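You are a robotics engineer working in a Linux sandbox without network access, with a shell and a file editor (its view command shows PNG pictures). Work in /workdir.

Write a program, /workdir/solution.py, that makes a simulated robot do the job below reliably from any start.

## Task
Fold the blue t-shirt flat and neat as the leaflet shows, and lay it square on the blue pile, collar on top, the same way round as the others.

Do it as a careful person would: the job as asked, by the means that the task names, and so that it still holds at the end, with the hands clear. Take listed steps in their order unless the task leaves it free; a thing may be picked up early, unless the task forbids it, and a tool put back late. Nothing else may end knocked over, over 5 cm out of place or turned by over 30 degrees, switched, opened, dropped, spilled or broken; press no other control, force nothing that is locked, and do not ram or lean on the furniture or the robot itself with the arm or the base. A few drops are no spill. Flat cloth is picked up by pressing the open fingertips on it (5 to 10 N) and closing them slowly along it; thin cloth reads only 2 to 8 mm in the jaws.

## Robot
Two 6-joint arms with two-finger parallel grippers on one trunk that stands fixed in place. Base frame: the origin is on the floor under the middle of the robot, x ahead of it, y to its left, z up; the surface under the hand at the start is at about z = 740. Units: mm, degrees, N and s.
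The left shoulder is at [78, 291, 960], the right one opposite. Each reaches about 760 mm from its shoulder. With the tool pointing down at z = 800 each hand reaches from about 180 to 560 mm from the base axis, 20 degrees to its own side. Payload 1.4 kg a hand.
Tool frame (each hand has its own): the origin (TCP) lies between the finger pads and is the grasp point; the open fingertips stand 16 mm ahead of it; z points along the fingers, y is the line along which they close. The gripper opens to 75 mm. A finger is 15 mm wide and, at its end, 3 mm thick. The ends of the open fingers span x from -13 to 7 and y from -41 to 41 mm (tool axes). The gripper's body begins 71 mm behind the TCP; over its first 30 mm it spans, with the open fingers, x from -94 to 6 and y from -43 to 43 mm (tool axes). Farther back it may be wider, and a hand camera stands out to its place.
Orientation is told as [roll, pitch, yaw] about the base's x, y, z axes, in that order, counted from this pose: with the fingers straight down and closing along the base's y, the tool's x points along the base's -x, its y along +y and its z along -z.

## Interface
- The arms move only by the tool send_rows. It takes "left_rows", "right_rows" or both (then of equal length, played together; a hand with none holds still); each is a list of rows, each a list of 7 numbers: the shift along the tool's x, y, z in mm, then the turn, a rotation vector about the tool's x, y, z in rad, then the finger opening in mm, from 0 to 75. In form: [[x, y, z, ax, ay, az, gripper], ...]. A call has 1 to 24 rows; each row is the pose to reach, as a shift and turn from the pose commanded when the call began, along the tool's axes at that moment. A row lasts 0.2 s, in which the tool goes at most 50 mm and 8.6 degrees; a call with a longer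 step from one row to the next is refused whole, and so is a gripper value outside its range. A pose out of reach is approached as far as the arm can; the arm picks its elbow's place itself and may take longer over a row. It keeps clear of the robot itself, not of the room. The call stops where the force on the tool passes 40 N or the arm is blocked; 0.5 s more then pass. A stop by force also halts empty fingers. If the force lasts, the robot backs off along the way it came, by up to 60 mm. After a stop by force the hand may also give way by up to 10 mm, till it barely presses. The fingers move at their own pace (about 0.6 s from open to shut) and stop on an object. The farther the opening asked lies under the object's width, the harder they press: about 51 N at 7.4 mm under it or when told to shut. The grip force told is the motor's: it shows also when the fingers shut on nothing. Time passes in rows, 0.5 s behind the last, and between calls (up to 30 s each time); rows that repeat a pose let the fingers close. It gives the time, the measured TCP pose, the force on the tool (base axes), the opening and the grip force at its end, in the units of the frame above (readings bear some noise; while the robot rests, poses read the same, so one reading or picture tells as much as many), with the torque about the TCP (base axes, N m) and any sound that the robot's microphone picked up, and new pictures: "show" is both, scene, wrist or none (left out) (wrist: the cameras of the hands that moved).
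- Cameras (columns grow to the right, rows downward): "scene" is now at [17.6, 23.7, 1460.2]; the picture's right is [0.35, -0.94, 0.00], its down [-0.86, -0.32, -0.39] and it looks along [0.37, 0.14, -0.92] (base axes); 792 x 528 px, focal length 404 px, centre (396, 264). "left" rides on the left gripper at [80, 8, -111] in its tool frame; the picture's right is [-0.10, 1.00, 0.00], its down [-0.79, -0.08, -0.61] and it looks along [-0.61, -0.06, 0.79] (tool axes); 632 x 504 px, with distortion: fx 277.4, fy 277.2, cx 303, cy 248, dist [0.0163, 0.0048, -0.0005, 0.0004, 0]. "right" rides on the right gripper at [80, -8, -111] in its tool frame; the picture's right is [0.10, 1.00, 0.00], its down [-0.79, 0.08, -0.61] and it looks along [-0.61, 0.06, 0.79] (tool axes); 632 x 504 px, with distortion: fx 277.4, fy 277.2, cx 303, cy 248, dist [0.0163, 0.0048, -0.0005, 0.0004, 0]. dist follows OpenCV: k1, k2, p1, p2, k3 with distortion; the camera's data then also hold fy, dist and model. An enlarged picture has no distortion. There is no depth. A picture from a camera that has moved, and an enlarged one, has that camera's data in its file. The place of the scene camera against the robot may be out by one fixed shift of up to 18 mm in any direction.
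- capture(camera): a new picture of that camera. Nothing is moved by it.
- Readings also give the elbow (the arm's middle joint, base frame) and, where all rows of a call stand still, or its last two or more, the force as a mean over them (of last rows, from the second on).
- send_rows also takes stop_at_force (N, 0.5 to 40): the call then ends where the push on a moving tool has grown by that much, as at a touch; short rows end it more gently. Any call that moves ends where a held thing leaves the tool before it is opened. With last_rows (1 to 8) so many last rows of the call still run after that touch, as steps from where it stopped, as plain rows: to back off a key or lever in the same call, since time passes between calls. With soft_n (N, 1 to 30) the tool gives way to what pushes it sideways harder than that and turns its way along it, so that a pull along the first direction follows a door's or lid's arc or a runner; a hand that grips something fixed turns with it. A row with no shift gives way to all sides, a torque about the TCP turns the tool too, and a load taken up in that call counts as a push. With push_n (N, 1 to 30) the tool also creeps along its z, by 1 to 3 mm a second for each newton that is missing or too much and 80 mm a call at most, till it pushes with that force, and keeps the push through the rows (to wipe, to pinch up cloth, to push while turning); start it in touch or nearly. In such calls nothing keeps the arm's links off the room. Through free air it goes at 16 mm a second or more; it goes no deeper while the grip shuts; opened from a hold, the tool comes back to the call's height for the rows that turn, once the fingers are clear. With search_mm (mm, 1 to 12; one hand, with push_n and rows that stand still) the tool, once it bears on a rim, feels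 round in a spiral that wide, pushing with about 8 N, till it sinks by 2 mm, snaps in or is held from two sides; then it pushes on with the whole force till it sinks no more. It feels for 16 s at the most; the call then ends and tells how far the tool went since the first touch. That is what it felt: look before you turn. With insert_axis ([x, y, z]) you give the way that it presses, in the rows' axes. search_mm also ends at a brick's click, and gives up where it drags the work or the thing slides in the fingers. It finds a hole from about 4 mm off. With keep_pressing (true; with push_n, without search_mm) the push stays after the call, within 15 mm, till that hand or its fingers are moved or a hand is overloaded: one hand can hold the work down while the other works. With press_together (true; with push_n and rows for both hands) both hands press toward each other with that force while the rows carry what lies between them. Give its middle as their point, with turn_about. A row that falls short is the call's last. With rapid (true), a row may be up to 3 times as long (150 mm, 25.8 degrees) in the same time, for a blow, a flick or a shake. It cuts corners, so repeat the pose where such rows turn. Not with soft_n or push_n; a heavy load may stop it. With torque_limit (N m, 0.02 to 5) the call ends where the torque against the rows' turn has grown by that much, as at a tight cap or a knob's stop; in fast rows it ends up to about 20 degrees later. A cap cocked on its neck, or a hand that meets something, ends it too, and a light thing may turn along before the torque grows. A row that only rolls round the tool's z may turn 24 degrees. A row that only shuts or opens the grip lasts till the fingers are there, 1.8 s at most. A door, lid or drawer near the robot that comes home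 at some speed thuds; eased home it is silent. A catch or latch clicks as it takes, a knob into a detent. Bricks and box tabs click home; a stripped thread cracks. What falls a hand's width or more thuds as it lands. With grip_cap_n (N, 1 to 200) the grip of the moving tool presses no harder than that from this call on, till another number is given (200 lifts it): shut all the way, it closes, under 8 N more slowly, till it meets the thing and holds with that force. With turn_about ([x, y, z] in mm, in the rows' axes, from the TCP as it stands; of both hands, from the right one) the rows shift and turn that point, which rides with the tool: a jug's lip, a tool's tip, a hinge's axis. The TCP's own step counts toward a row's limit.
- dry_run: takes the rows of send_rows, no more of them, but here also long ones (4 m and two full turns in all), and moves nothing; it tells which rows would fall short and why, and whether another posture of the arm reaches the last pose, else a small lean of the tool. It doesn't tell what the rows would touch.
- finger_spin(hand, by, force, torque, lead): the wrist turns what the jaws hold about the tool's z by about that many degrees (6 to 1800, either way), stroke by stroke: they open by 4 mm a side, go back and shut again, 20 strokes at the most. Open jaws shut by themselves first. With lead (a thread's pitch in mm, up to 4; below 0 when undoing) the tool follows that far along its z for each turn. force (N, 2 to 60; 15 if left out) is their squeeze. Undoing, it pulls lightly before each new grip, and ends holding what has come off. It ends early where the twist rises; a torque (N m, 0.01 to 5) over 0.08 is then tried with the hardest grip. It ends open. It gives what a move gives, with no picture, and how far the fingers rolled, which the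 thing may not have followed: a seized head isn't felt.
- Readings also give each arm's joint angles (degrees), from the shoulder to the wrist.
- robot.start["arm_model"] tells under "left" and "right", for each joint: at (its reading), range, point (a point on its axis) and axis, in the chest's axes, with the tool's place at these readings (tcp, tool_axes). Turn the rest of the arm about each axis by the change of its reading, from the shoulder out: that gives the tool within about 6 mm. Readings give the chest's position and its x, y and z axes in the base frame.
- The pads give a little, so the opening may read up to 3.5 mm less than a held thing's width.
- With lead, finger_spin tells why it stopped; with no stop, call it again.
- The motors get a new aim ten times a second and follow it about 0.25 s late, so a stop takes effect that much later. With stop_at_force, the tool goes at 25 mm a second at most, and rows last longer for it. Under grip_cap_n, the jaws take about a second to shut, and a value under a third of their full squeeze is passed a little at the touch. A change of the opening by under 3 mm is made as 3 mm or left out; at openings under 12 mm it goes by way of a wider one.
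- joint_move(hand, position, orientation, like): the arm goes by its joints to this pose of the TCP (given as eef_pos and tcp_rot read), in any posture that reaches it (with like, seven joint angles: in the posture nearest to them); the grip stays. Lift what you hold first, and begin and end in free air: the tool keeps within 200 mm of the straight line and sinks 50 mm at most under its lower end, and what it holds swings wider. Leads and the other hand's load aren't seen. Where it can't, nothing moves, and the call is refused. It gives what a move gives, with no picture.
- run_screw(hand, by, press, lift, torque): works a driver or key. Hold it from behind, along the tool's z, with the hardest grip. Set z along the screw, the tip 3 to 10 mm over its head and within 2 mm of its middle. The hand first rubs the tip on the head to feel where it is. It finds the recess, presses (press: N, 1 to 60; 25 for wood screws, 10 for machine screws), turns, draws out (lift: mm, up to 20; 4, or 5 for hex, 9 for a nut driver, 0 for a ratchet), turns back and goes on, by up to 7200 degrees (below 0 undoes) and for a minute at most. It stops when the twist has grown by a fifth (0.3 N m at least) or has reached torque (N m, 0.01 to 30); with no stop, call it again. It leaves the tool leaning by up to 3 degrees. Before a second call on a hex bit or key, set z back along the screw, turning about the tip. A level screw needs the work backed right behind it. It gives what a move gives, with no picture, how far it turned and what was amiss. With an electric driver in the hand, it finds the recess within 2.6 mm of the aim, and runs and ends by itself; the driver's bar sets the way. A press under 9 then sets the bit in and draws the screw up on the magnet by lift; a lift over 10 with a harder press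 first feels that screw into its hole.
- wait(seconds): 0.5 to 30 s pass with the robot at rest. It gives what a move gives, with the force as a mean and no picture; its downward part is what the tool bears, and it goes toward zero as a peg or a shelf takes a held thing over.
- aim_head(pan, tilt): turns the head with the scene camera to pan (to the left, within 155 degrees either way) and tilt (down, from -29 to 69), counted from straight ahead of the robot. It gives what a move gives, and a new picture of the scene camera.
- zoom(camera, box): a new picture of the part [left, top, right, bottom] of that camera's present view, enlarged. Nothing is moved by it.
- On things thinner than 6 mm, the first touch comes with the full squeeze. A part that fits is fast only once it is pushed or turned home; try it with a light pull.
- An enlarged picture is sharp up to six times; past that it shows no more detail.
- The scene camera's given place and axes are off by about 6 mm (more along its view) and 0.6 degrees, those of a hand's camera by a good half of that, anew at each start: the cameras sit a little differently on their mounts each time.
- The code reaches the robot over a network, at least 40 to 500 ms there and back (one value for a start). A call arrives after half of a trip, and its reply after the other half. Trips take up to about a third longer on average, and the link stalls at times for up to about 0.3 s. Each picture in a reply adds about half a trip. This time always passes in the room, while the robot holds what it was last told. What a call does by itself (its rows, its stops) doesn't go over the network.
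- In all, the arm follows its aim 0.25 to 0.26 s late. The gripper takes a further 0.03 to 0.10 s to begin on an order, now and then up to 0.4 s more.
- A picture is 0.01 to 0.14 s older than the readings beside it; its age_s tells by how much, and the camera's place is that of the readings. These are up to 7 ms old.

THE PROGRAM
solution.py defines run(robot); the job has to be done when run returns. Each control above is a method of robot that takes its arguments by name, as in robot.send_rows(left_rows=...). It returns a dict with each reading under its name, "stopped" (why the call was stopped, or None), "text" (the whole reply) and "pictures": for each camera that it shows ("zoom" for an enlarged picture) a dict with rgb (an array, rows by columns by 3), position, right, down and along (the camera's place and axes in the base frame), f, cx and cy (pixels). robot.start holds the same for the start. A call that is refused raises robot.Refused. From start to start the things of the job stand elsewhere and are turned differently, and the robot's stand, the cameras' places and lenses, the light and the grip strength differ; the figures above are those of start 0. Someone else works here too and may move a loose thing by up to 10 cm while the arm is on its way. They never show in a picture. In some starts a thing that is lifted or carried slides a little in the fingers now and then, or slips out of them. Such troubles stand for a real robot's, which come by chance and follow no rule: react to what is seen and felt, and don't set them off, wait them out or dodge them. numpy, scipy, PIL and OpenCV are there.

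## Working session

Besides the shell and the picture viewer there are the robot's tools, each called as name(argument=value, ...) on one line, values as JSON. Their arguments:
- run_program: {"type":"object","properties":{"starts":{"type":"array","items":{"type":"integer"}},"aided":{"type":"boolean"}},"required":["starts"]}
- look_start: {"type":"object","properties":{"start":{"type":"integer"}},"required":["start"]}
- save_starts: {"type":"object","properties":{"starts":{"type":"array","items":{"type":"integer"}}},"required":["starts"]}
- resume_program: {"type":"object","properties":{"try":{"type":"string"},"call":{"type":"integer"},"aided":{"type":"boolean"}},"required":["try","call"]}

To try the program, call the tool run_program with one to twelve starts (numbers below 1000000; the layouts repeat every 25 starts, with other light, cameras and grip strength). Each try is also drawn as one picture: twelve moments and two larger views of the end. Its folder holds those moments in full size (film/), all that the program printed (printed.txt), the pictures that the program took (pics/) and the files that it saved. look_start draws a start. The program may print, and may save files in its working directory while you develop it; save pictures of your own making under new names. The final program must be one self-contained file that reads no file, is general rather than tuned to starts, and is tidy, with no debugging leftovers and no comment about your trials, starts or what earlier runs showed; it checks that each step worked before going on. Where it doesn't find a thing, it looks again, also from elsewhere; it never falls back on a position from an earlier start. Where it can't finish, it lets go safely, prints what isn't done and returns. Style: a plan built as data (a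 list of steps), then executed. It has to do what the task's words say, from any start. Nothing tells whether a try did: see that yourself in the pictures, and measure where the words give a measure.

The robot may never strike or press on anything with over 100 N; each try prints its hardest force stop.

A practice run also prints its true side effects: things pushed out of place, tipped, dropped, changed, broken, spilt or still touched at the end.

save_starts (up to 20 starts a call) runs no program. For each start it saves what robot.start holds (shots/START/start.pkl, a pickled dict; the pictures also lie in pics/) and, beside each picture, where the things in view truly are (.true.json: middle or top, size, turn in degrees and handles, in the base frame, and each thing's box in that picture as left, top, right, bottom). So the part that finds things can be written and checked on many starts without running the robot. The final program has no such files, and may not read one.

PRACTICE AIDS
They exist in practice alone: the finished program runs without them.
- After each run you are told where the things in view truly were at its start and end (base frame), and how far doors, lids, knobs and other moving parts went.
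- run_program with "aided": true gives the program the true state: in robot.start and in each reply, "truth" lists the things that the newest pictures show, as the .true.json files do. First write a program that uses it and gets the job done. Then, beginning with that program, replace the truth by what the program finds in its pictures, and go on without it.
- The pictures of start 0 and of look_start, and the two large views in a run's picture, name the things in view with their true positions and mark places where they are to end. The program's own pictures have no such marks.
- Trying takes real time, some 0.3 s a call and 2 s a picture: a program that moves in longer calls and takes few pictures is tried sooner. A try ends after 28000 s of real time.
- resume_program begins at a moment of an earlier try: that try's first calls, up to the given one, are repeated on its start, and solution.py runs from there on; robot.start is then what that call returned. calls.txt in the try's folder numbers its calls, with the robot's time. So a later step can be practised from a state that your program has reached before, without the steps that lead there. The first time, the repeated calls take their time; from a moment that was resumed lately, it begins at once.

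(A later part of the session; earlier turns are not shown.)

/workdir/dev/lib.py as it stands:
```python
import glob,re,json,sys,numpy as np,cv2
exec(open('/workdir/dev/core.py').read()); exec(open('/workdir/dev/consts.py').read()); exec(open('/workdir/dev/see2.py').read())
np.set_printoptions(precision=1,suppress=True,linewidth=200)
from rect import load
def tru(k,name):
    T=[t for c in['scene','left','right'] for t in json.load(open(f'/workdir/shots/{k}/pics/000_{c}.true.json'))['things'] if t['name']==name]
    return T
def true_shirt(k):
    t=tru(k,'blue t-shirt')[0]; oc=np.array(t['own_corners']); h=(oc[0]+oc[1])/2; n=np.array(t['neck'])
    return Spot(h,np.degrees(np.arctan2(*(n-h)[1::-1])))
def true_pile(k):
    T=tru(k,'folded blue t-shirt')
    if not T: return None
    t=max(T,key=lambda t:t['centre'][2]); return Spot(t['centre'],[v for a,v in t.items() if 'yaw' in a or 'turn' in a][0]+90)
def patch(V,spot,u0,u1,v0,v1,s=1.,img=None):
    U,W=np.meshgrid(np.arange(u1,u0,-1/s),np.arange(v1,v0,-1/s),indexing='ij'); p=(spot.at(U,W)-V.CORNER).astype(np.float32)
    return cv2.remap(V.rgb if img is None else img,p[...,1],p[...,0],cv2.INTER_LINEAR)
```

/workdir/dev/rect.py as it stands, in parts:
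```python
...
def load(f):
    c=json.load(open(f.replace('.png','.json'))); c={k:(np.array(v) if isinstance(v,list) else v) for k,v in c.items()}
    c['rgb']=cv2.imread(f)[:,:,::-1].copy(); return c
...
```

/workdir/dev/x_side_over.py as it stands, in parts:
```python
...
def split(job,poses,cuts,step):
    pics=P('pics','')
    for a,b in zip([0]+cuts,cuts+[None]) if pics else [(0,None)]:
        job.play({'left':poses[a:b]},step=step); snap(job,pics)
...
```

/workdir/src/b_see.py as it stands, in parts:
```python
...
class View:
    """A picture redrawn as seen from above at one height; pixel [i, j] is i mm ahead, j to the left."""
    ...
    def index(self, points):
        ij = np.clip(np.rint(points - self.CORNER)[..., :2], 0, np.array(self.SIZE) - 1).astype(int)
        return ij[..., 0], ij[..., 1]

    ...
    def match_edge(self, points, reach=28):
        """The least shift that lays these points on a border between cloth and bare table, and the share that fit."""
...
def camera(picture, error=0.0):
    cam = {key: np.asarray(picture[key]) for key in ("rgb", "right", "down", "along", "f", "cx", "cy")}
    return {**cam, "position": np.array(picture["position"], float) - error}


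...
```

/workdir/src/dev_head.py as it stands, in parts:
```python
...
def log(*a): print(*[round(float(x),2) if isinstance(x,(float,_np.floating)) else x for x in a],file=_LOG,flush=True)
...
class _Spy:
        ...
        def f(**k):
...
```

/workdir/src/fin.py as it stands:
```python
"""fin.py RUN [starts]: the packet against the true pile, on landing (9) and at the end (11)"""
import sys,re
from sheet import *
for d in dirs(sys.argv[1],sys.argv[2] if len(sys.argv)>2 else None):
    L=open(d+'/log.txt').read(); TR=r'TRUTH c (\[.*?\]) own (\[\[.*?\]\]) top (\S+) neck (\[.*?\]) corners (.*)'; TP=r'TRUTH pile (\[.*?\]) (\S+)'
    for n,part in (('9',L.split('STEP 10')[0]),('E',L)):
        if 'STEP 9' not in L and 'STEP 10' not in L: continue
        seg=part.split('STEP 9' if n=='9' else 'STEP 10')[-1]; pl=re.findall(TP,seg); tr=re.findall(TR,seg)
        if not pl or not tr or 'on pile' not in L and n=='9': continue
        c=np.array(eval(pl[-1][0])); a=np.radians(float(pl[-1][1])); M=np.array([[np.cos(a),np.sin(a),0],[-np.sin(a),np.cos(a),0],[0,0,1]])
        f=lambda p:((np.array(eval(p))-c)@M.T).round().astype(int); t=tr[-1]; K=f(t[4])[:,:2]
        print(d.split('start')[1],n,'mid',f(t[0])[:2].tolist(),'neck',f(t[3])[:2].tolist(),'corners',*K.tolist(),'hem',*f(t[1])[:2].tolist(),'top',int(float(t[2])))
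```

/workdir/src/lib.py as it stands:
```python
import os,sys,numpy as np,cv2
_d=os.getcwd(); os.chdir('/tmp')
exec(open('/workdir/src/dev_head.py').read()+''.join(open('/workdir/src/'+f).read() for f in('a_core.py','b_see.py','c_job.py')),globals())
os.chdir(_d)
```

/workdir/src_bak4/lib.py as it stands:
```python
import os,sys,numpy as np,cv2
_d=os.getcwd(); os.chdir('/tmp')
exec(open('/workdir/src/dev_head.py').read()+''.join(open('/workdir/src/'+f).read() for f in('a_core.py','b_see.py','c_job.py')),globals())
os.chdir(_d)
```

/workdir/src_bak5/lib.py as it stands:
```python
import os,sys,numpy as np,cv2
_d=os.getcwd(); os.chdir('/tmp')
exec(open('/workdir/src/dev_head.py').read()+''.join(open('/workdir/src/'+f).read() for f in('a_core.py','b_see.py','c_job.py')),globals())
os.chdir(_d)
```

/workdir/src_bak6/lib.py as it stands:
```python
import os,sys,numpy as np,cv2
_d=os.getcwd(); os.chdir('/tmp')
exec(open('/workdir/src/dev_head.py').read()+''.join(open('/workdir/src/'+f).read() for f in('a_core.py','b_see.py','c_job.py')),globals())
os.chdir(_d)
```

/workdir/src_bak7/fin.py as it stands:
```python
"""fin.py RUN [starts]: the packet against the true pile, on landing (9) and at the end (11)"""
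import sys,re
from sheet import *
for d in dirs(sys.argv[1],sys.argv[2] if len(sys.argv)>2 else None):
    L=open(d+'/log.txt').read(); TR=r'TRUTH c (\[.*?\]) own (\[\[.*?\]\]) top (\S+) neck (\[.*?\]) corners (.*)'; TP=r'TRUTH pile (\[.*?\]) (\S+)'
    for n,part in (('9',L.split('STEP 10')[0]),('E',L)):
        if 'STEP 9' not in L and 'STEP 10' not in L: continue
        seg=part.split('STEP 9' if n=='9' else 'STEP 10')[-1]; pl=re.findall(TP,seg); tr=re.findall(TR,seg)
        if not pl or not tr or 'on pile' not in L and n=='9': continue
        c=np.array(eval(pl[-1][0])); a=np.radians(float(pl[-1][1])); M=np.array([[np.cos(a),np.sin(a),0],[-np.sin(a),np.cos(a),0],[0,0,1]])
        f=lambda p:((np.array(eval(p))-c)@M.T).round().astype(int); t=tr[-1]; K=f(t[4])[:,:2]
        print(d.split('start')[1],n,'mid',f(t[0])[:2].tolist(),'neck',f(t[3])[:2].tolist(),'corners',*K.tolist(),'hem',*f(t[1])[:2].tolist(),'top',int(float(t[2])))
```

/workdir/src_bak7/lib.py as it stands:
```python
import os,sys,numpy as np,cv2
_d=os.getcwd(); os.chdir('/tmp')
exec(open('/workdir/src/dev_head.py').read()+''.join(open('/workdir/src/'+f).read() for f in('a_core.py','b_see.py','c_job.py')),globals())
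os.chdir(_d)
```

```bash
cd /workdir/src; python3 fin.py 051 | grep " 9 " | cut -c1-130; python3 ms.py 051 | cut -c1-330; grep -E "RETRY|AGAIN|FAILED|LOST" /workdir/runs/051*/log.txt | sed 's/.*start//; s/.log.txt//' | cut -c1-70 | uniq -c; python3 row.py 051 4:-1,6:-1,7:-1,9:-1 160 0.75 8
```

```text
226 9 mid [-46, 0] neck [37, 1] corners [-135, 74] [-118, -85] [86, -43] [64, 95] hem [67, 61, 34] [87, -38, 15] top 822
227 9 mid [-14, 1] neck [90, 2] corners [-92, -92] [83, -104] [76, 88] [-101, 91] hem [76, 41, 30] [74, -87, 13] top 819
230 9 mid [-9, -2] neck [103, -20] corners [-107, -79] [88, -99] [100, 82] [-96, 89] hem [98, 24, 22] [99, -35, 18] top 814
233 9 mid [-30, -7] neck [74, -41] corners [-133, -79] [55, -118] [87, 66] [-104, 92] hem [88, 44, 22] [63, -50, 15] top 815
234 9 mid [-8, 0] neck [100, -18] corners [-111, -79] [90, -107] [84, 100] [-99, 89] hem [93, 43, 17] [92, -59, 14] top 815
235 9 mid [-17, -2] neck [97, -6] corners [-113, 79] [-108, -91] [94, -104] [79, 93] hem [63, 38, 20] [90, -45, 20] top 820
238 9 mid [-10, 4] neck [108, 14] corners [-100, 92] [-98, -88] [106, -77] [99, 94] hem [90, 92, 5] [83, -32, 17] top 820
240 9 mid [-9, -8] neck [105, -22] corners [-103, -87] [98, -111] [88, 88] [-107, 77] hem [73, 5, 25] [92, -83, 18] top 815
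242 9 mid [-3, 4] neck [108, 7] corners [-96, 97] [-100, -83] [101, -93] [99, 97] hem [98, 47, 15] [106, -52, 18] top 813
244 9 mid [-8, -1] neck [102, -4] corners [-112, 80] [-102, -93] [102, -93] [88, 93] hem [89, 51, 15] [103, -66, 16] top 816
249 9 mid [-20, -3] neck [94, 5] corners [-111, 73] [-104, -90] [79, -93] [65, 101] hem [78, 51, 22] [84, -32, 18] top 819
051/226 2 l s14,9 L-1 F11 g0.8 | s11,6 L-3 F12 g0.8 | s-1,26 L2 F15 g4.3
051/228 2 r s10,-12 L0 F8 g0.0 | s8,-9 L3 F10 g0.0 | s3,-16 L-2 F14 g4.4
051/228 6 r s8,-28 L-7 F17 g6.3 | s12,-28 L-5 F14 g0.0 | s14,-28 L-11 F13 g6.1
051/228 6 r s10,-28 L-8 F10 g0.0 | s10,-28 L-5 F11 g0.0 | s13,-28 L-11 F12 g10.7
051/228 6 r s8,-28 L-8 F9 g0.0 | s7,-28 L-5 F9 g0.0 | s8,-24 L-11 F12 g16.4
051/228 6 r s6,-22 L-7 F5 g0.0 | s5,-21 L-4 F10 g0.0 | s6,-23 L-10 F12 g11.3
051/233 4 r s14,-4 L-0 F11 g0.0 | s12,0 L2 F11 g2.4
      1 226:AGAIN turn the packet round
      1 226:AGAIN slide the pile within reach of both hands
      1 226:FAILED turn the packet over and lay it square on the pile the shir
      1 227:AGAIN turn the packet round
      1 227:AGAIN slide the pile within reach of both hands
      1 227:AGAIN slide the pile back to its place
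      1 228:RETRY the cloth could not be pinched
      1 228:AGAIN fold the hem to the collar
      1 228:RETRY the cloth could not be pinched
      1 228:AGAIN fold the hem to the collar
      1 228:RETRY the cloth could not be pinched
      1 228:AGAIN fold the hem to the collar
      1 228:RETRY the cloth could not be pinched
      1 228:AGAIN fold the hem to the collar
      1 228:FAILED fold the hem to the collar the cloth could not be pinched
      1 233:AGAIN slide the pile within reach of both hands
      1 233:FAILED turn the packet over and lay it square on the pile the shir
      1 233:AGAIN slide the pile back to its place
      1 234:AGAIN turn the packet round
      1 234:AGAIN slide the pile within reach of both hands
      1 234:AGAIN slide the pile back to its place
      1 240:AGAIN turn the packet round
      1 242:AGAIN turn the packet round
      1 244:AGAIN slide the pile within reach of both hands
      1 244:AGAIN slide the pile back to its place
      1 249:AGAIN slide the pile within reach of both hands
      1 249:AGAIN slide the pile back to its place
```

View /workdir/pics/m.png

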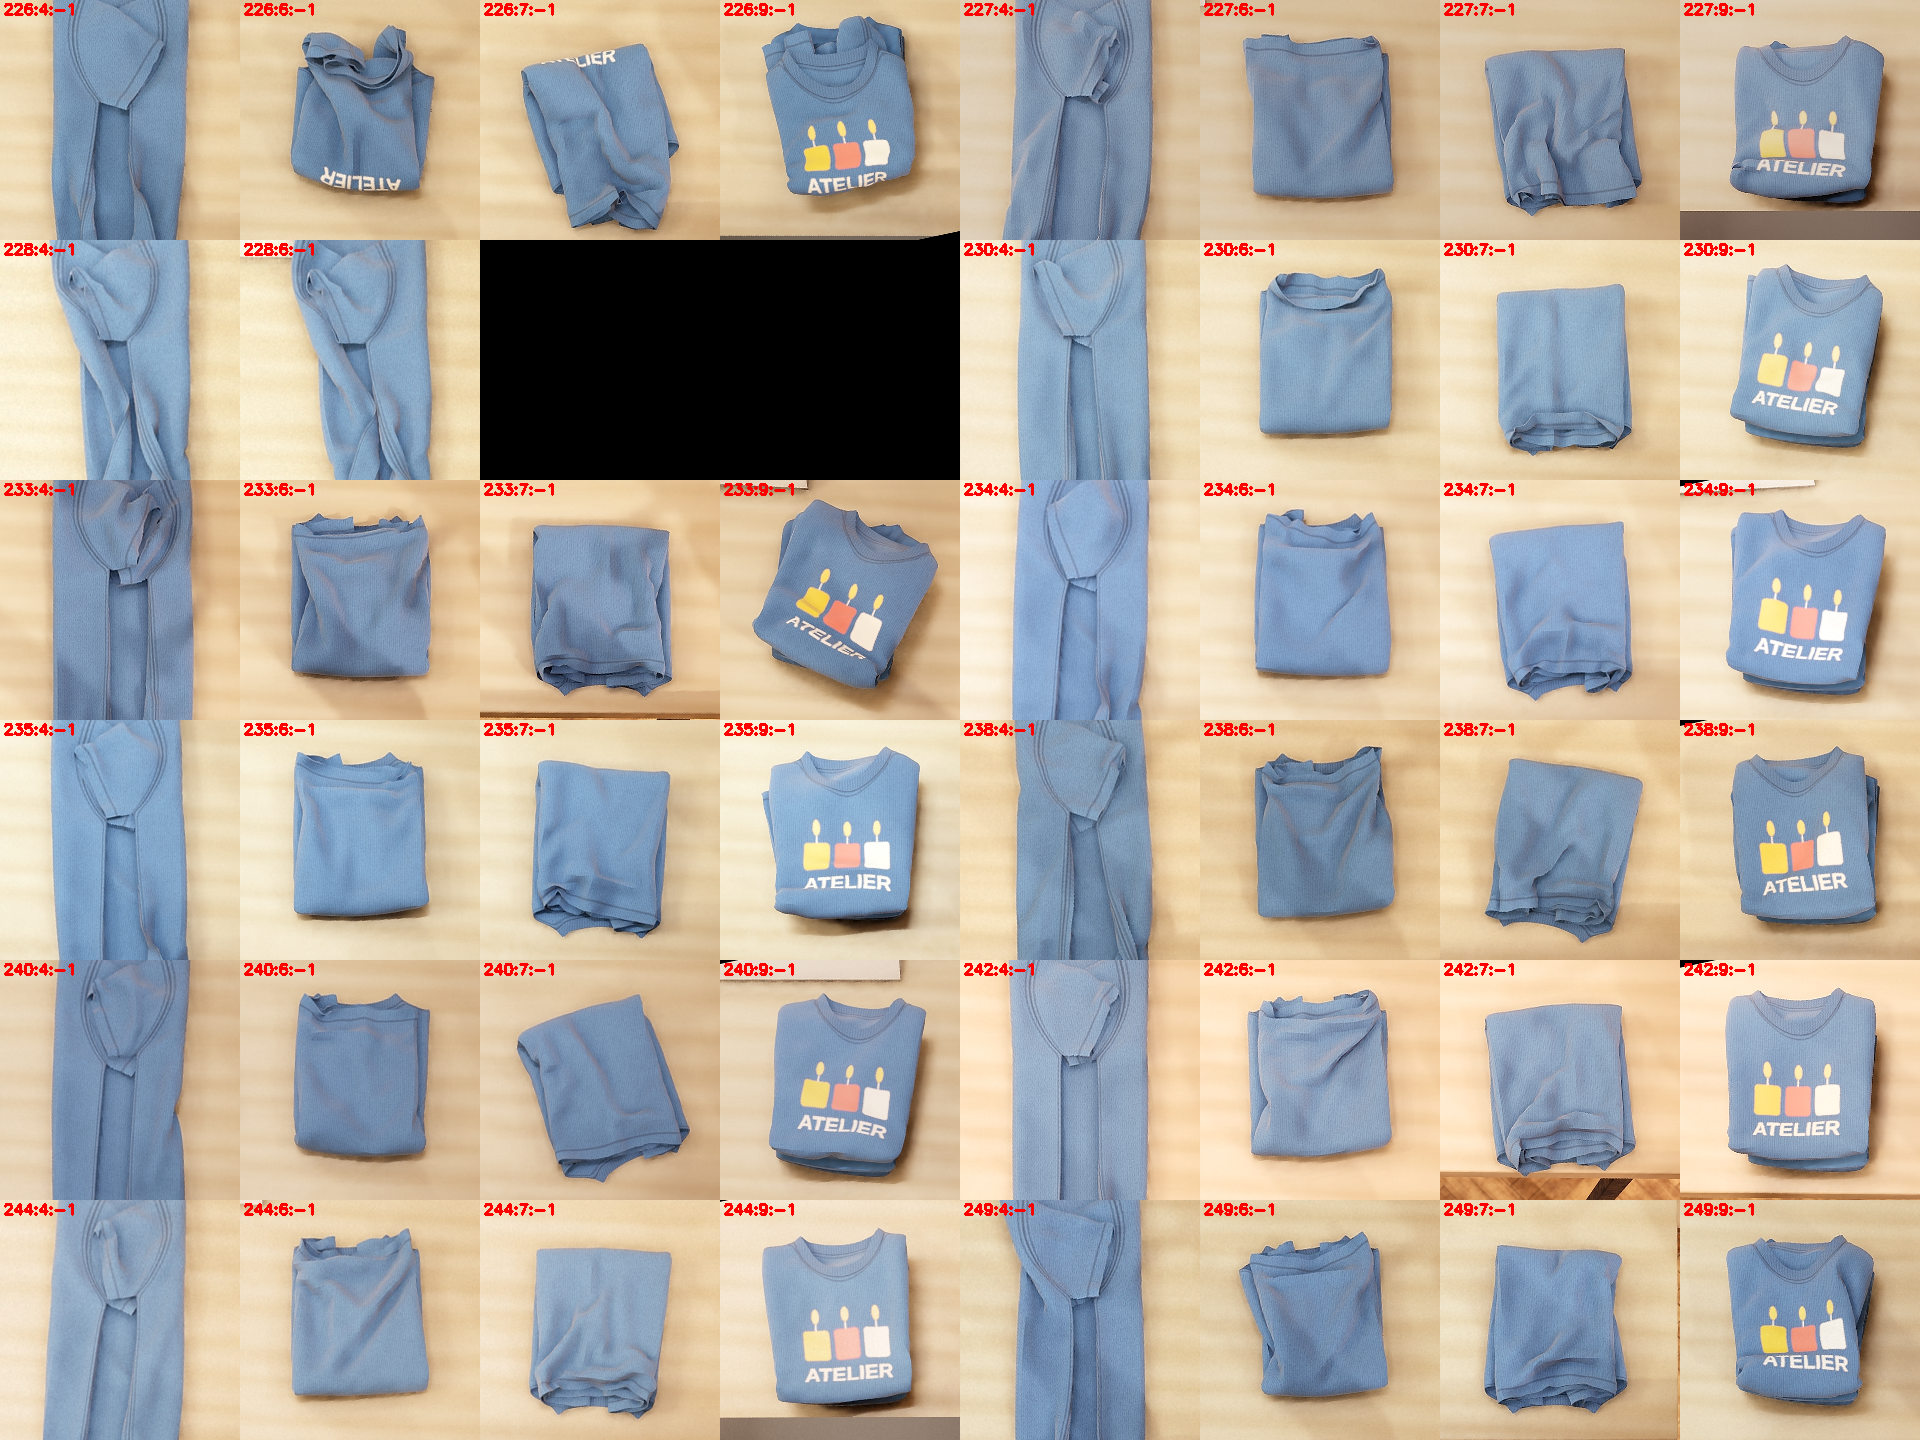

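```bash
cd /workdir/runs; grep -E "^collar|^packet" 051*/log.txt | sed 's/.*start//; s/.log.txt//' | awk '/collar/{c=$0; getline; print c, "|", $3,$4, $5,$6,$10,$15}' | cut -c1-140; sed -n '/^STEP 6/,/^STEP 7/p' 051_start226/log.txt | grep -v "^zoom\|^course" | tail -27 | cut -c1-175;  echo; sed -n '/^STEP 2/,/^STEP 6/p' 051_start228/log.txt | grep -E "^(STEP|sight|half|crea|strip|fold|grip|MISS)|TRUTH c" | cut -c1-170; grep -E "^mount|^scale" 051_start228/log.txt
```

```text
226:collar [305.5  18.8] -4.87 0.78 | length 194.0 [173. 179. 179. 141.]
227:collar [324.3  -7.4] -1.49 0.6 | length 209.0 [184. 183. 180. 187.]
230:collar [318.   -9.6] -1.13 0.63 | length 205.0 [173. 173. 174. 175.]
233:collar [316.6  -4.3] 0.53 0.59 | length 210.0 [180. 182. 185. 178.]
234:collar [318.4 -19.8] -1.01 0.56 | length 214.0 [179. 180. 175. 167.]
235:collar [320.5   0.2] -1.01 0.58 | length 207.0 [178. 175. 174. 171.]
238:collar [324.8 -11.2] -0.67 0.78 | length 209.0 [179. 178. 180. 167.]
240:collar [325.7   5.8] -1.2 0.6 | length 205.0 [171. 170. 174. 172.]
242:collar [317.8  -7.5] 1.13 0.54 | length 207.0 [185. 182. 179. 182.]
244:collar [322.6  -1.7] 1.01 0.58 | length 202.0 [180. 178. 171. 167.]
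249:collar [326.5  -2.9] -1.13 0.54 | length 201.0 [169. 164. 162. 184.]
  t=156.0 l aim [314.4  80.7 740.5] err [-0.4  0.7  1.5] ori [-93.  30.   7.] F [-1.1, 0.7, 0.6] gap 35.6
  t=156.7 l aim [314.4  80.7 738.2] err [-0.3  0.3  1.6] ori [-94.  30.   7.] F [-1.4, 0.1, 1.5] gap 35.6
  t=157.5 l aim [314.4  80.7 736. ] err [ 0.4 -0.7  2.4] ori [-94.  30.   7.] F [-1.1, 0.6, 3.2] gap 35.6
  t=158.2 l aim [314.4  80.7 734.9] err [ 0.9 -0.7  3.3] ori [-94.  30.   7.] F [-0.6, -0.1, 4.5] gap 35.6
  t=159.0 l aim [314.4  80.7 733.8] err [ 1.9 -2.9  4.2] ori [-94.  31.   7.] F [-1.7, 1.9, 6.8] gap 35.6
  t=161.4 l aim [332.4  80.6 731.9] err [ 0.2 -5.   4.1] ori [-94.  31.   7.] F [-1.8, 0.7, 3.2] gap 2.2
  t=161.4 r aim [284.7 -60.4 745.8] err [-1.3  1.7  1.4] ori [93. 30. -7.] F [-0.7, 0.5, 1.6] gap 3.5
  t=165.2 l aim [277.4  80.8 930. ] err [ 0.9  0.3 -1. ] ori [-94.  30.   7.] F [-0.9, 0.1, -1.9] gap 2.2
  t=165.2 r aim [230.6 -61.2 930. ] err [-0.7  0.6 -0.6] ori [93. 30. -7.] F [0.6, 0.0, -1.6] gap 3.5
  TRUTH c [365.0, 24.0, 802.0] own [[234.0, -58.0, 931.0], [224.0, 25.0, 929.0], [441.0, -22.0, 750.0], [463.0, 81.0, 752.0]] top 950.0 neck [535.0, 20.0, 742.0] corners [[242
  TRUTH pile [331.0, 366.0, 771.0] 20.0 0
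collar [305.5  18.8] -4.87 0.78
  t=169.3 l aim [542.9 101.6 770. ] err [-0.6  0.5  1.1] ori [-98.  43.   2.] F [-1.0, -0.6, 0.3] gap 2.2
  t=169.3 r aim [485.3 -39.8 770. ] err [0.9 1.3 1.8] ori [85. 32. -0.] F [-2.1, -0.4, 1.6] gap 3.5
  t=171.5 l aim [577.2  99.1 779.8] err [0. 0. 0.] ori [-97.  43.   0.] F [1.3, 0.1, 0.3] gap 24.0
  t=171.5 r aim [527.6 -43.7 786. ] err [-0.5 -0.3  0.1] ori [85. 31. -0.] F [-2.4, -0.9, 0.2] gap 24.6
> left hand out of reach, approached as far as the arm can: row 7 (row 7: the arm can't take that pose from this posture; short by 5.0 mm and 0.0 degrees)
  t=172.8 l aim [577.2  99.1 824.8] err [ 5.8 -0.8  9.2] ori [-112.   40.   23.] F [-1.7, 0.5, 1.5] gap 24.0
  t=172.8 r aim [527.6 -43.7 831. ] err [-0.2 -0.  -1.9] ori [85. 31.  0.] F [-0.9, 0.8, -0.7] gap 24.6
  t=177.9 l aim [130. 520. 965.] err [  2.1   4.3 -12.1] ori [60.  0. -2.] F [0.6, 0.8, 1.1] gap 24.0
  t=177.9 r aim [ 130. -520.  965.] err [ 1.6 -0.1 -0.3] ori [-60.   0.  -0.] F [-0.1, -1.0, 0.6] gap 24.6
  t=178.7 l aim [130. 520. 965.] err [-0.3 -0.3 -1.6] ori [60. -0.  0.] F [-0.5, 0.2, -0.7] gap 24.0
  TRUTH c [452.0, 32.0, 756.0] own [[585.0, -30.0, 742.0], [517.0, 37.0, 786.0], [442.0, -21.0, 750.0], [463.0, 82.0, 747.0]] top 798.0 neck [534.0, 20.0, 742.0] corners [[360
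  TRUTH pile [331.0, 366.0, 771.0] 20.0 0
signs [217.2  77.2   6.3  60.3]
packet Spot((470.7,29.7),-3.9) length 194.0 [173. 179. 178. 178. 178. 179. 179. 180. 181. 159. 141.]
STEP 7 turn the packet round call 132 t 178.7

STEP 2 fold the first side and sleeve in call 6 t 9.7 layout 3 {} error [-1.5 14.5  7.1]
grip left [529.  216.9 740. ] off 0.0 yaw 0.1 tilt 20.0 lean 3 gap None room 42
grip right [219.1 123.4 740. ] off 0.0 yaw 0.1 tilt -10.0 lean 0 gap 49 room 3
grip left [529.  216.9 740. ] off 0.0 yaw 0.1 tilt 30.0 lean 3 gap 60 room 7
sighted right [ 10. -12.   0.] 0.78 h 3
sighted right [  9. -12.   0.] 0.77 h 6.01
MISSED ['right']
sighted right [ 8. -9.  0.] 0.9 h 3
sighted right [  7. -10.   0.] 0.93 h 4.71
MISSED ['right']
sighted right [  3. -16.   0.] 0.87 h 3
sighted right [  3. -16.   0.] 0.88 h 4.3
sighted left [-13.  23.   0.] 0.37 h 3
sighted left [-12.  21.   0.] 0.37 h 0.28
folding 98.0 90.0
  TRUTH c [415.0, -12.0, 746.0] own [[181.0, -140.0, 742.0], [213.0, 86.0, 758.0], [528.0, 5.0, 762.0], [526.0, -235.0, 742.0]] top 775.0 neck [616.0, 17.0, 742.0] corner
half Spot((183.6,17.0),-1.6) 0.61 [ 60.5  63.5  64.5  66.5  67.5  73.5  85.5  98.5 107.5]
creases {'sleeve': 93.3, 'hem': 98.0}
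STEP 3 make room at the other corner call 46 t 68.3
  TRUTH c [415.0, -12.0, 746.0] own [[181.0, -140.0, 742.0], [213.0, 86.0, 758.0], [528.0, 5.0, 762.0], [526.0, -235.0, 742.0]] top 775.0 neck [616.0, 17.0, 742.0] corner
half Spot((183.8,17.0),-1.6) 0.61 [ 60.5  63.5  64.5  66.5  67.5  73.5  85.5  98.5 107.5]
creases {'sleeve': 93.3, 'hem': 98.0}
STEP 4 fold the second side and sleeve in call 47 t 68.3
grip right [ 507.5 -218.   740. ] off 0.0 yaw -1.58 tilt 20.0 lean 3 gap None room 42
grip left [ 200.1 -116.5  740. ] off 20.0 yaw 18.42 tilt -20.0 lean 0 gap 45 room 3
grip right [ 507.5 -218.   740. ] off 0.0 yaw -1.58 tilt 30.0 lean 3 gap 58 room 10
sighted left [3. 6. 0.] 0.56 h 3
sighted left [3. 5. 0.] 0.57 h -0.97
sighted right [-15.  -6.   0.] 0.31 h 3
sighted right [-12.   4.   0.] 0.61 h -16.05
folding 91.3 98.0
  TRUTH c [405.0, 22.0, 749.0] own [[189.0, -53.0, 760.0], [205.0, 71.0, 758.0], [518.0, 5.0, 757.0], [519.0, 93.0, 763.0]] top 775.0 neck [601.0, 12.0, 742.0] corners [[
half Spot((164.4,-27.2),3.8) 0.41 [49.5 49.5 49.5 55.5 59.5 59.5 61.5 65.5 66.5]
strip Spot((161.7,-11.5),4.6) length 412.88 off -20.19 0.82 [136. 138. 135. 137. 140. 144. 145. 147. 147. 153. 160. 169. 177. 182. 182.]
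STEP 5 make room at the hem call 93 t 126.1
  TRUTH c [491.0, 24.0, 749.0] own [[272.0, -48.0, 761.0], [290.0, 77.0, 758.0], [607.0, 7.0, 757.0], [605.0, 94.0, 765.0]] top 777.0 neck [691.0, 15.0, 742.0] corners [[
strip Spot((261.0,-6.8),4.1) length 426.05 off -17.44 0.84 [136. 140. 140. 144. 145. 147. 148. 148. 147. 150. 154. 162. 173. 178. 178.]
STEP 6 fold the hem to the collar call 103 t 144.5
mount [0.6 2.3] [-4.8  3.5]
mount [-4.8  0.4] [-4.4 -0.2]
scale 1.01 tips [array([-4.1, 10.1,  0. ]), array([ 1.2, 18.9,  0. ])]
```

```bash
cd /workdir/runs; sed -n '/^STEP 6/,/^STEP 7/p' 051_start226/log.txt | grep -E "^sight|MISS"; grep -E "^strip" 051_start226/log.txt | cut -c1-60; sed -n '/^STEP 2/,/^STEP 3/p' 051_start228/log.txt | grep -E " t=" | awk '{print}' | grep " r aim" | awk 'NR>=8' | tail -32 | grep -vE "gap 3[345]" | cut -c1-130; python3 - <<'E'
import glob,cv2,numpy as np
d='/workdir/runs/051_start228'
fs=sorted(glob.glob(d+'/pics/*.png')); print([f.split('/')[-1][:-4] for f in fs][:30])
sel=[f for f in fs if 'right' in f][1:5]+[f for f in fs if 'zoom' in f][3:7:2]
ims=[cv2.resize(cv2.imread(f),(474,378)) for f in sel]
cv2.imwrite('/workdir/pics/m.png',np.vstack([np.hstack(ims[:3]),np.hstack(ims[3:6])]))
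E
```

```text
sighted left [13. 20.  0.] 0.82 h 3
sighted right [ 0. -2.  0.] 0.59 h 3
sighted left [13. 11.  0.] 0.79 h -7.24
sighted right [ 1. -3.  0.] 0.58 h 4.31
strip Spot((160.1,9.8),-1.3) length 412.48 off 0.96 0.87 [15
strip Spot((253.0,5.8),-0.3) length 425.34 off -1.57 0.92 [1
  t=22.1 r aim [243.1 111.4 740.2] err [-0.4  8.4  4.7] ori [ -0. -11.   2.] F [-0.2, 1.4, 5.2] gap 0.0
  t=23.1 r aim [243.1 111.4 766.2] err [-1.2  1.1 -1.4] ori [ -0. -10.   0.] F [-0.6, -0.4, -0.9] gap 25.0
  t=24.1 r aim [244.7 140.4 762.3] err [0.9 0.2 2.1] ori [  1. -10.   3.] F [-0.7, -0.6, 0.1] gap 74.8
  t=31.2 r aim [245.1 114.4 738.5] err [-0.7  9.3  5.4] ori [  1. -10.   5.] F [0.2, 0.8, 6.9] gap 0.0
  t=32.2 r aim [245.1 114.4 764.5] err [-2.2 -0.1 -0.6] ori [  0. -10.   3.] F [1.3, 1.3, -0.1] gap 25.0
  t=33.8 r aim [244.7 140.4 763.9] err [-0.1 -0.8  2.3] ori [ -0. -10.  -2.] F [-0.1, 1.0, -0.5] gap 75.0
  t=42.3 r aim [244.1 107.4 734.1] err [-2.7  8.5 10.9] ori [ -1. -12.  -0.] F [1.8, 1.0, 13.5] gap 4.4
  t=52.5 r aim [241.1 127.3 755.6] err [-0.7  0.1  0.9] ori [ -0. -10.  -2.] F [-1.1, -1.1, 0.6] gap 4.2
  t=58.2 r aim [241.3  54.1 790.1] err [-0.3 -0.8 -0.7] ori [-20.  -3.  21.] F [0.5, -0.1, 0.4] gap 2.7
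  t=60.4 r aim [241.3  41.5 760.6] err [-1.2 -1.1 -0.3] ori [-27.  -2.  30.] F [-0.2, -0.2, 2.1] gap 2.7
  t=62.4 r aim [241.3   7.5 782.5] err [-0.2  0.4  0. ] ori [-28.  -2.  30.] F [1.2, 0.1, -1.9] gap 23.7
  t=63.8 r aim [241.3   7.5 827.5] err [-0.1 -1.  -0.2] ori [-28.  -2.  30.] F [0.4, -0.8, -1.1] gap 23.7
  t=68.3 r aim [ 130. -520.  965.] err [-0.3 -0.8  0. ] ori [-60.   0.   0.] F [-0.5, 1.0, 0.4] gap 23.7
['000_left', '000_right', '000_scene', '002_scene', '003_zoom', '006_zoom', '007_zoom', '009_right', '019_right', '029_right', '039_left', '056_zoom', '057_zoom', '060_left', '073_right', '112_zoom', '124_zoom', '127_left', '127_right', '163_right', '196_right', '235_zoom', '238_left', '238_right', '270_right', '301_right', '340_zoom', '342_left', '342_right', '371_right']
```

View /workdir/pics/m.png

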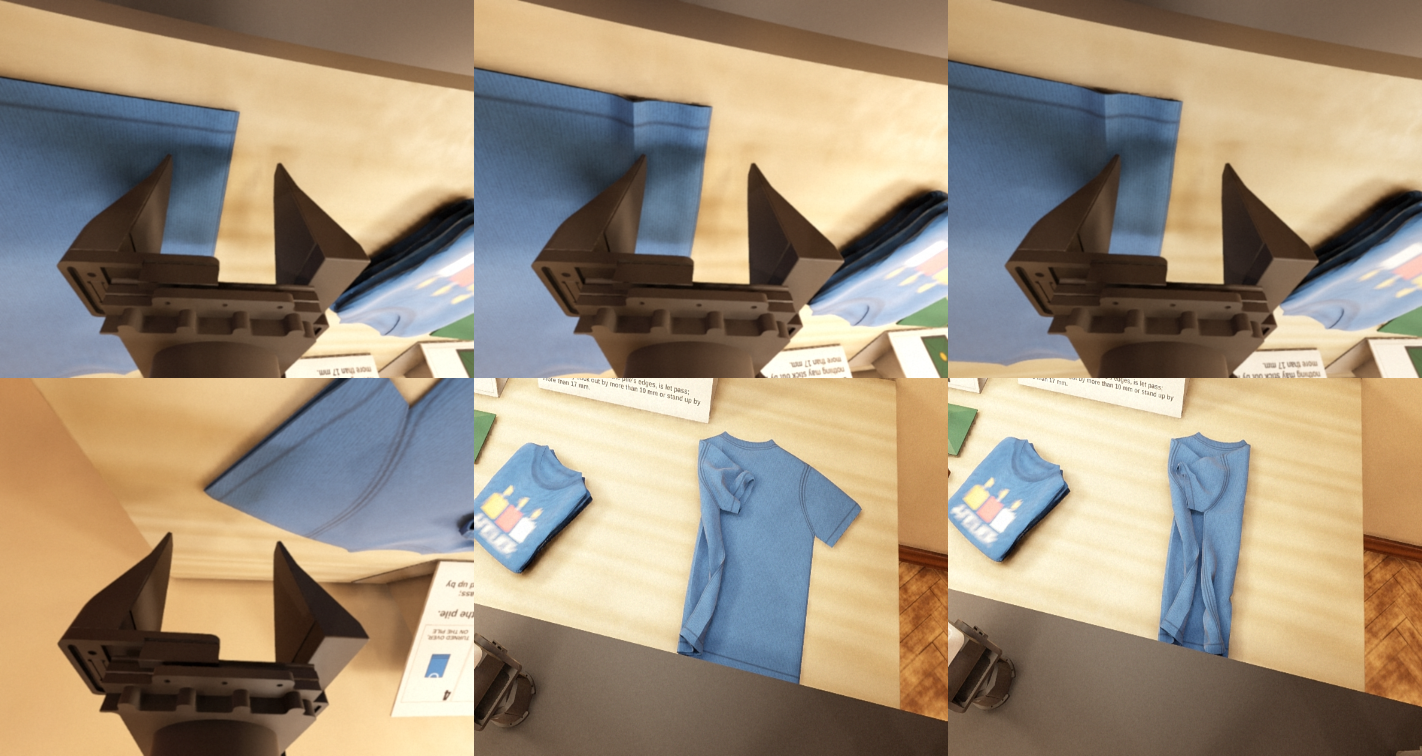

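```bash
cd /workdir/src; cat > sf.py <<'E'
import re,glob,sys,numpy as np
for r in sys.argv[1].split(','):
 for d in sorted(glob.glob(f'/workdir/runs/{r}_*')):
    L=open(d+'/log.txt').read(); out=[]
    for st in (2,4):
        if f'STEP {st+1}' not in L or f'STEP {st} ' not in L: continue
        S=L[L.index(f'STEP {st} '):L.index(f'STEP {st+1}')]
        if 'folding' not in S or 'half' not in S: continue
        near=re.findall(r'^grip (\w)',S,re.M)[1]; i=S.index('folding')
        rows=[(np.array(m[1].split(),float),m[3].replace('.','').split(),float(m[5])) for m in re.finditer(rf' {near} aim \[(.*?)\] err \[(.*?)\] ori \[(.*?)\] F \[(.*?)\] gap (\S+)',S[i:])]
        held=[x for x in rows if x[2]<15]
        if not held: continue
        e=np.array(re.search(r'half .*\[(.*)\]',S)[1].split(),float); w=re.search(r'strip.*\[(.*)\]',S)
        e=np.array(w[1].split(),float)[[0,3,7,13]] if w else e[[0,2,4,8]]
        out.append(f"{near} x{held[-1][0][0]:.0f} m{S.count('MISSED')} g{held[0][2]}>{held[-1][2]} o{','.join(held[-1][1])} {e.round().astype(int)}")
    print(d[-12:].replace('_start','/'),' | '.join(f'{o:52}' for o in out))
E
python3 sf.py 046,047,051
```

```text
046/175 l x277 m0 g2.3>2.3 o26,-14,-26 [96 98 92 92]         | r x269 m1 g4.2>4.2 o173,20,-40 [185 184 177 169]    
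046/177 l x186 m0 g2.2>2.2 o20,-6,-2 [104  96  88  84]       | r x204 m0 g3.2>3.2 o-10,-15,-3 [193 189 176 186]    
046/178 r x243 m0 g3.6>3.6 o-32,-5,30 [80 82 82 78]          | l x211 m0 g2.6>2.6 o10,-0,0 [159 164 168 159]       
046/182 l x177 m0 g2.9>2.9 o-3,0,-30 [80 92 92 86]           | r x191 m1 g0.8>1.8 o-15,-6,1 [172 181 183 175]      
046/183 l x311 m1 g2.3>2.3 o1,5,-8 [96 94 92 84]             | r x342 m0 g2.7>2.7 o147,-38,-6 [180 180 178 173]    
046/185 r x193 m2 g2.7>2.7 o-6,3,17 [86 86 84 80]            | l x229 m0 g3.1>3.1 o16,4,-1 [169 168 172 170]       
046/187 l x312 m1 g3.0>3.0 o0,0,-38 [86 88 86 86]            | r x314 m0 g4.2>3.8 o161,-5,-26 [180 182 181 180]    
046/188 l x184 m0 g2.1>2.1 o6,-16,-46 [102  92  92  84]      | r x208 m0 g4.2>4.2 o-15,-1,1 [175 181 185 177]      
046/189 l x337 m1 g0.5>2.3 o179,-35,-4 [162 162 164 174]     | r x327 m0 g3.2>3.2 o-14,0,41 [162 162 157 176]      
046/192 l x274 m0 g4.3>4.2 o-4,-3,-27 [96 92 88 80]          | r x294 m0 g2.6>2.6 o170,16,-55 [189 188 183 177]    
046/195 r x200 m0 g4.4>4.4 o-8,-3,14 [82 82 84 86]           | l x205 m0 g1.6>1.6 o10,-13,-12 [187 188 182 174]    
046/198 l x193 m0 g2.1>2.1 o4,6,-18 [ 96 102  98  96]        | r x206 m0 g2.1>2.1 o-11,-0,-0 [167 180 185 182]     
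047/177 l x187 m0 g2.2>2.2 o20,-6,-2 [90 86 92 90]           | r x210 m0 g3.6>3.6 o-13,-14,10 [169 166 181 174]    
047/178 r x211 m1 g3.0>3.0 o-6,4,10 [92 92 92 88]            | l x209 m0 g1.7>1.7 o26,-12,-29 [189 183 174 160]    
047/183 l x312 m0 g3.0>3.0 o3,4,-25 [98 96 92 82]            | r x342 m0 g2.3>2.3 o162,-23,-10 [187 186 185 179]   
047/188 l x171 m2 g2.1>1.8 o-6,-1,-31 [104  98  92  78]      | r x218 m0 g2.4>2.4 o-30,-15,32 [202 196 190 170]    
047/189 l x316 m2 g2.0>2.0 o0,-0,-41 [96 98 96 96]           | r x311 m0 g1.8>1.8 o162,-0,-22 [187 186 173 168]    
047/201 l x235 m0 g3.0>3.0 o40,-11,-29 [70 66 74 80]         | r x208 m1 g2.1>2.1 o-10,2,9 [177 173 170 164]       
047/207 l x179 m0 g3.4>3.2 o7,-15,-50 [76 80 88 88]          | r x198 m1 g2.1>2.0 o-6,-4,25 [175 184 190 186]      
047/210 r x152 m3 g1.9>1.9 o-5,-46,14 [154 158 162 180]     
047/212 l x314 m2 g4.6>4.3 o0,-0,-41 [92 94 94 98]           | r x308 m1 g2.6>2.6 o162,0,-18 [186 184 182 184]     
047/217 l x275 m1 g2.4>2.4 o-2,-4,-4 [102 102  94  86]       | r x292 m0 g3.6>3.6 o168,15,-40 [191 187 182 175]    
047/219 
047/222 l x263 m0 g2.4>2.4 o21,-2,-26 [84 86 84 86]          | r x259 m0 g3.1>3.1 o-14,1,15 [171 173 171 171]      
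051/226 l x241 m2 g4.1>4.1 o41,-7,-30 [58 66 74 90]          | r x201 m0 g2.4>2.4 o-3,9,6 [156 168 176 179]        
051/227 l x187 m0 g2.6>2.6 o19,-6,-5 [78 80 86 88]           | r x195 m0 g1.8>1.8 o-9,-12,34 [165 182 185 181]     
051/228 r x241 m2 g4.2>2.7 o-27,-2,30 [ 60  64  68 108]      | l x202 m0 g3.6>3.6 o22,-16,-35 [136 137 147 182]    
051/230 r x241 m0 g2.3>2.3 o4,5,14 [86 90 90 84]             | l x235 m0 g3.4>3.4 o0,-10,-15 [172 174 173 165]     
051/233 l x310 m0 g2.0>2.0 o0,0,-14 [104 104 102 102]        | r x326 m1 g2.4>2.4 o-2,5,32 [185 187 185 184]       
051/234 r x192 m0 g1.6>1.2 o-9,-6,33 [100  96  92  84]       | l x198 m0 g4.0>4.0 o6,-0,-2 [171 174 179 172]       
051/235 r x197 m0 g2.9>2.6 o-5,-1,17 [86 88 86 80]           | l x205 m0 g3.4>3.4 o2,-1,-16 [171 174 179 174]      
051/238 l x184 m0 g2.4>2.4 o5,-15,-48 [84 86 86 82]          | r x206 m0 g2.2>2.2 o-22,-16,35 [174 179 179 170]    
051/240 r x238 m0 g4.4>4.4 o-11,-11,30 [92 90 86 78]         | l x241 m0 g4.4>4.4 o11,2,-18 [176 174 171 175]      
051/242 l x275 m0 g4.5>4.5 o-3,-4,-15 [82 86 88 90]          | r x273 m0 g4.5>4.5 o2,-4,30 [176 178 178 182]       
051/244 r x188 m0 g1.8>1.8 o-16,-10,19 [98 90 86 76]         | l x211 m0 g2.9>2.9 o-0,5,-15 [180 182 179 169]      
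051/249 l x238 m0 g5.0>5.0 o23,-12,-30 [88 90 92 96]         | r x224 m0 g4.7>4.7 o1,5,-1 [172 173 168 178]        
```

```bash
cd /workdir/src; cat > t188.py <<'E'
from lib import *
import pickle
S=pickle.load(open('/workdir/runs/051_start228/sights.pkl','rb')); ims=[]
S=[s for s in S if s[1][0]<330 and abs(s[1][1])<90]
for k in (0,1,3,5):
    hand,pt,ol,h,pic,mounts=S[k]; cam=camera(pic); cam['cx'],cam['cy']=mounts[hand]+(cam['cx'],cam['cy']); v=View(cam,h)
    near=ol[np.linalg.norm(ol-pt,axis=1)<105]; off,sc=v.match_edge(near); off2,sc2=v.match_edge(near,45); print(hand,pt,h,off,sc,off2,sc2)
    im=v.rgb.copy(); im[v.index(near)]=(255,0,0); im[v.index(near+off)]=(0,255,0); i,j=v.index(pt); cv2.circle(im,(int(j),int(i)),3,(255,255,0),-1)
    ims.append(cv2.resize(im[i-100:i+110,j-110:j+110][::-1,::-1],None,fx=1.8,fy=1.8))
cv2.imwrite('/workdir/pics/m.png',np.hstack(ims)[:,:,::-1])
E
python3 t188.py; grep -E "stopped|^>" /workdir/runs/051_start228/log.txt | cut -c1-120 | sort | uniq -c | sort -rn | head -4;  sed -n '/^STEP 6/,/MISSED/p' /workdir/runs/051_start228/log.txt | tail -12 | cut -c1-130
```

```text
left [288.4  59.3 740. ] 3 [  8. -10.   0.] 0.41998783 [  8. -10.   0.] 0.41998783
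right [297.6 -68.3 740. ] 3 [  8. -28.   0.] 0.3467332 [  8. -31.   0.] 0.38854322
right [297.6 -68.3 740. ] -10.048917601755193 [  6. -18.   0.] 0.38087848 [  6. -18.   0.] 0.38087848
right [297.6 -68.3 740. ] -9.031869912058482 [  9. -17.   0.] 0.366571 [  9. -17.   0.] 0.366571
      1 > stopped in row 9 (right hand): the force on the tool passed its limit at 41 N (the readings are from after the stop); 
      1 > stopped in row 8 (right hand): the force on the tool passed its limit at 42 N (the readings are from after the stop); 
      1 > stopped in row 7 (right hand): the force on the tool passed its limit at 47 N (the readings are from after the stop); 
      1 > stopped in row 7 (right hand): the force on the tool passed its limit at 43 N (the readings are from after the stop); 
  t=171.0 r aim [285.6 -87.6 739.6] err [-0.9 -1.6  0.1] ori [98. 30. -7.] F [-0.5, -1.4, 0.4] gap 35.9
  t=171.8 r aim [285.6 -87.6 737.6] err [-1.1 -1.3  0.7] ori [98. 30. -7.] F [0.1, -0.2, 0.6] gap 35.9
  t=172.6 r aim [285.6 -87.6 735.5] err [-1.4 -0.8  1.2] ori [98. 30. -7.] F [0.2, -0.2, 0.1] gap 35.9
  t=173.4 r aim [285.6 -87.6 733.4] err [-1.6 -0.2  1.7] ori [98. 30. -7.] F [0.8, -0.2, 0.1] gap 35.9
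  t=174.2 r aim [285.6 -87.6 731.4] err [-2.1 -0.6  2.6] ori [98. 30. -7.] F [-2.4, -6.8, 19.0] gap 35.9
  t=175.0 r aim [285.6 -87.6 732.2] err [-2.1 -0.6  1.8] ori [98. 30. -7.] F [-3.2, -6.3, 16.8] gap 35.9
  t=176.9 l aim [292.2  42.1 748.5] err [0. 0. 0.] ori [-90.  32.   7.] F [0.4, -0.7, 1.9] gap 3.8
  t=176.9 r aim [269.  -89.1 733.5] err [0. 0. 0.] ori [92. 31.  2.] F [-0.4, -2.9, 8.2] gap 6.3
> stopped in row 7 (right hand): the force on the tool passed its limit at 43 N (the readings are from after the stop); the comman
  t=179.9 l aim [296.4  49.3 745.2] err [-0.4 -4.5  2.2] ori [-90.  32.   7.] F [-1.2, -0.1, 4.0] gap 3.8
  t=179.9 r aim [303.6 -86.3 732.3] err [-35.4  -2.3   4.5] ori [85. 32. 13.] F [-9.4, -6.5, 24.0] gap 0.0
MISSED ['right']
```

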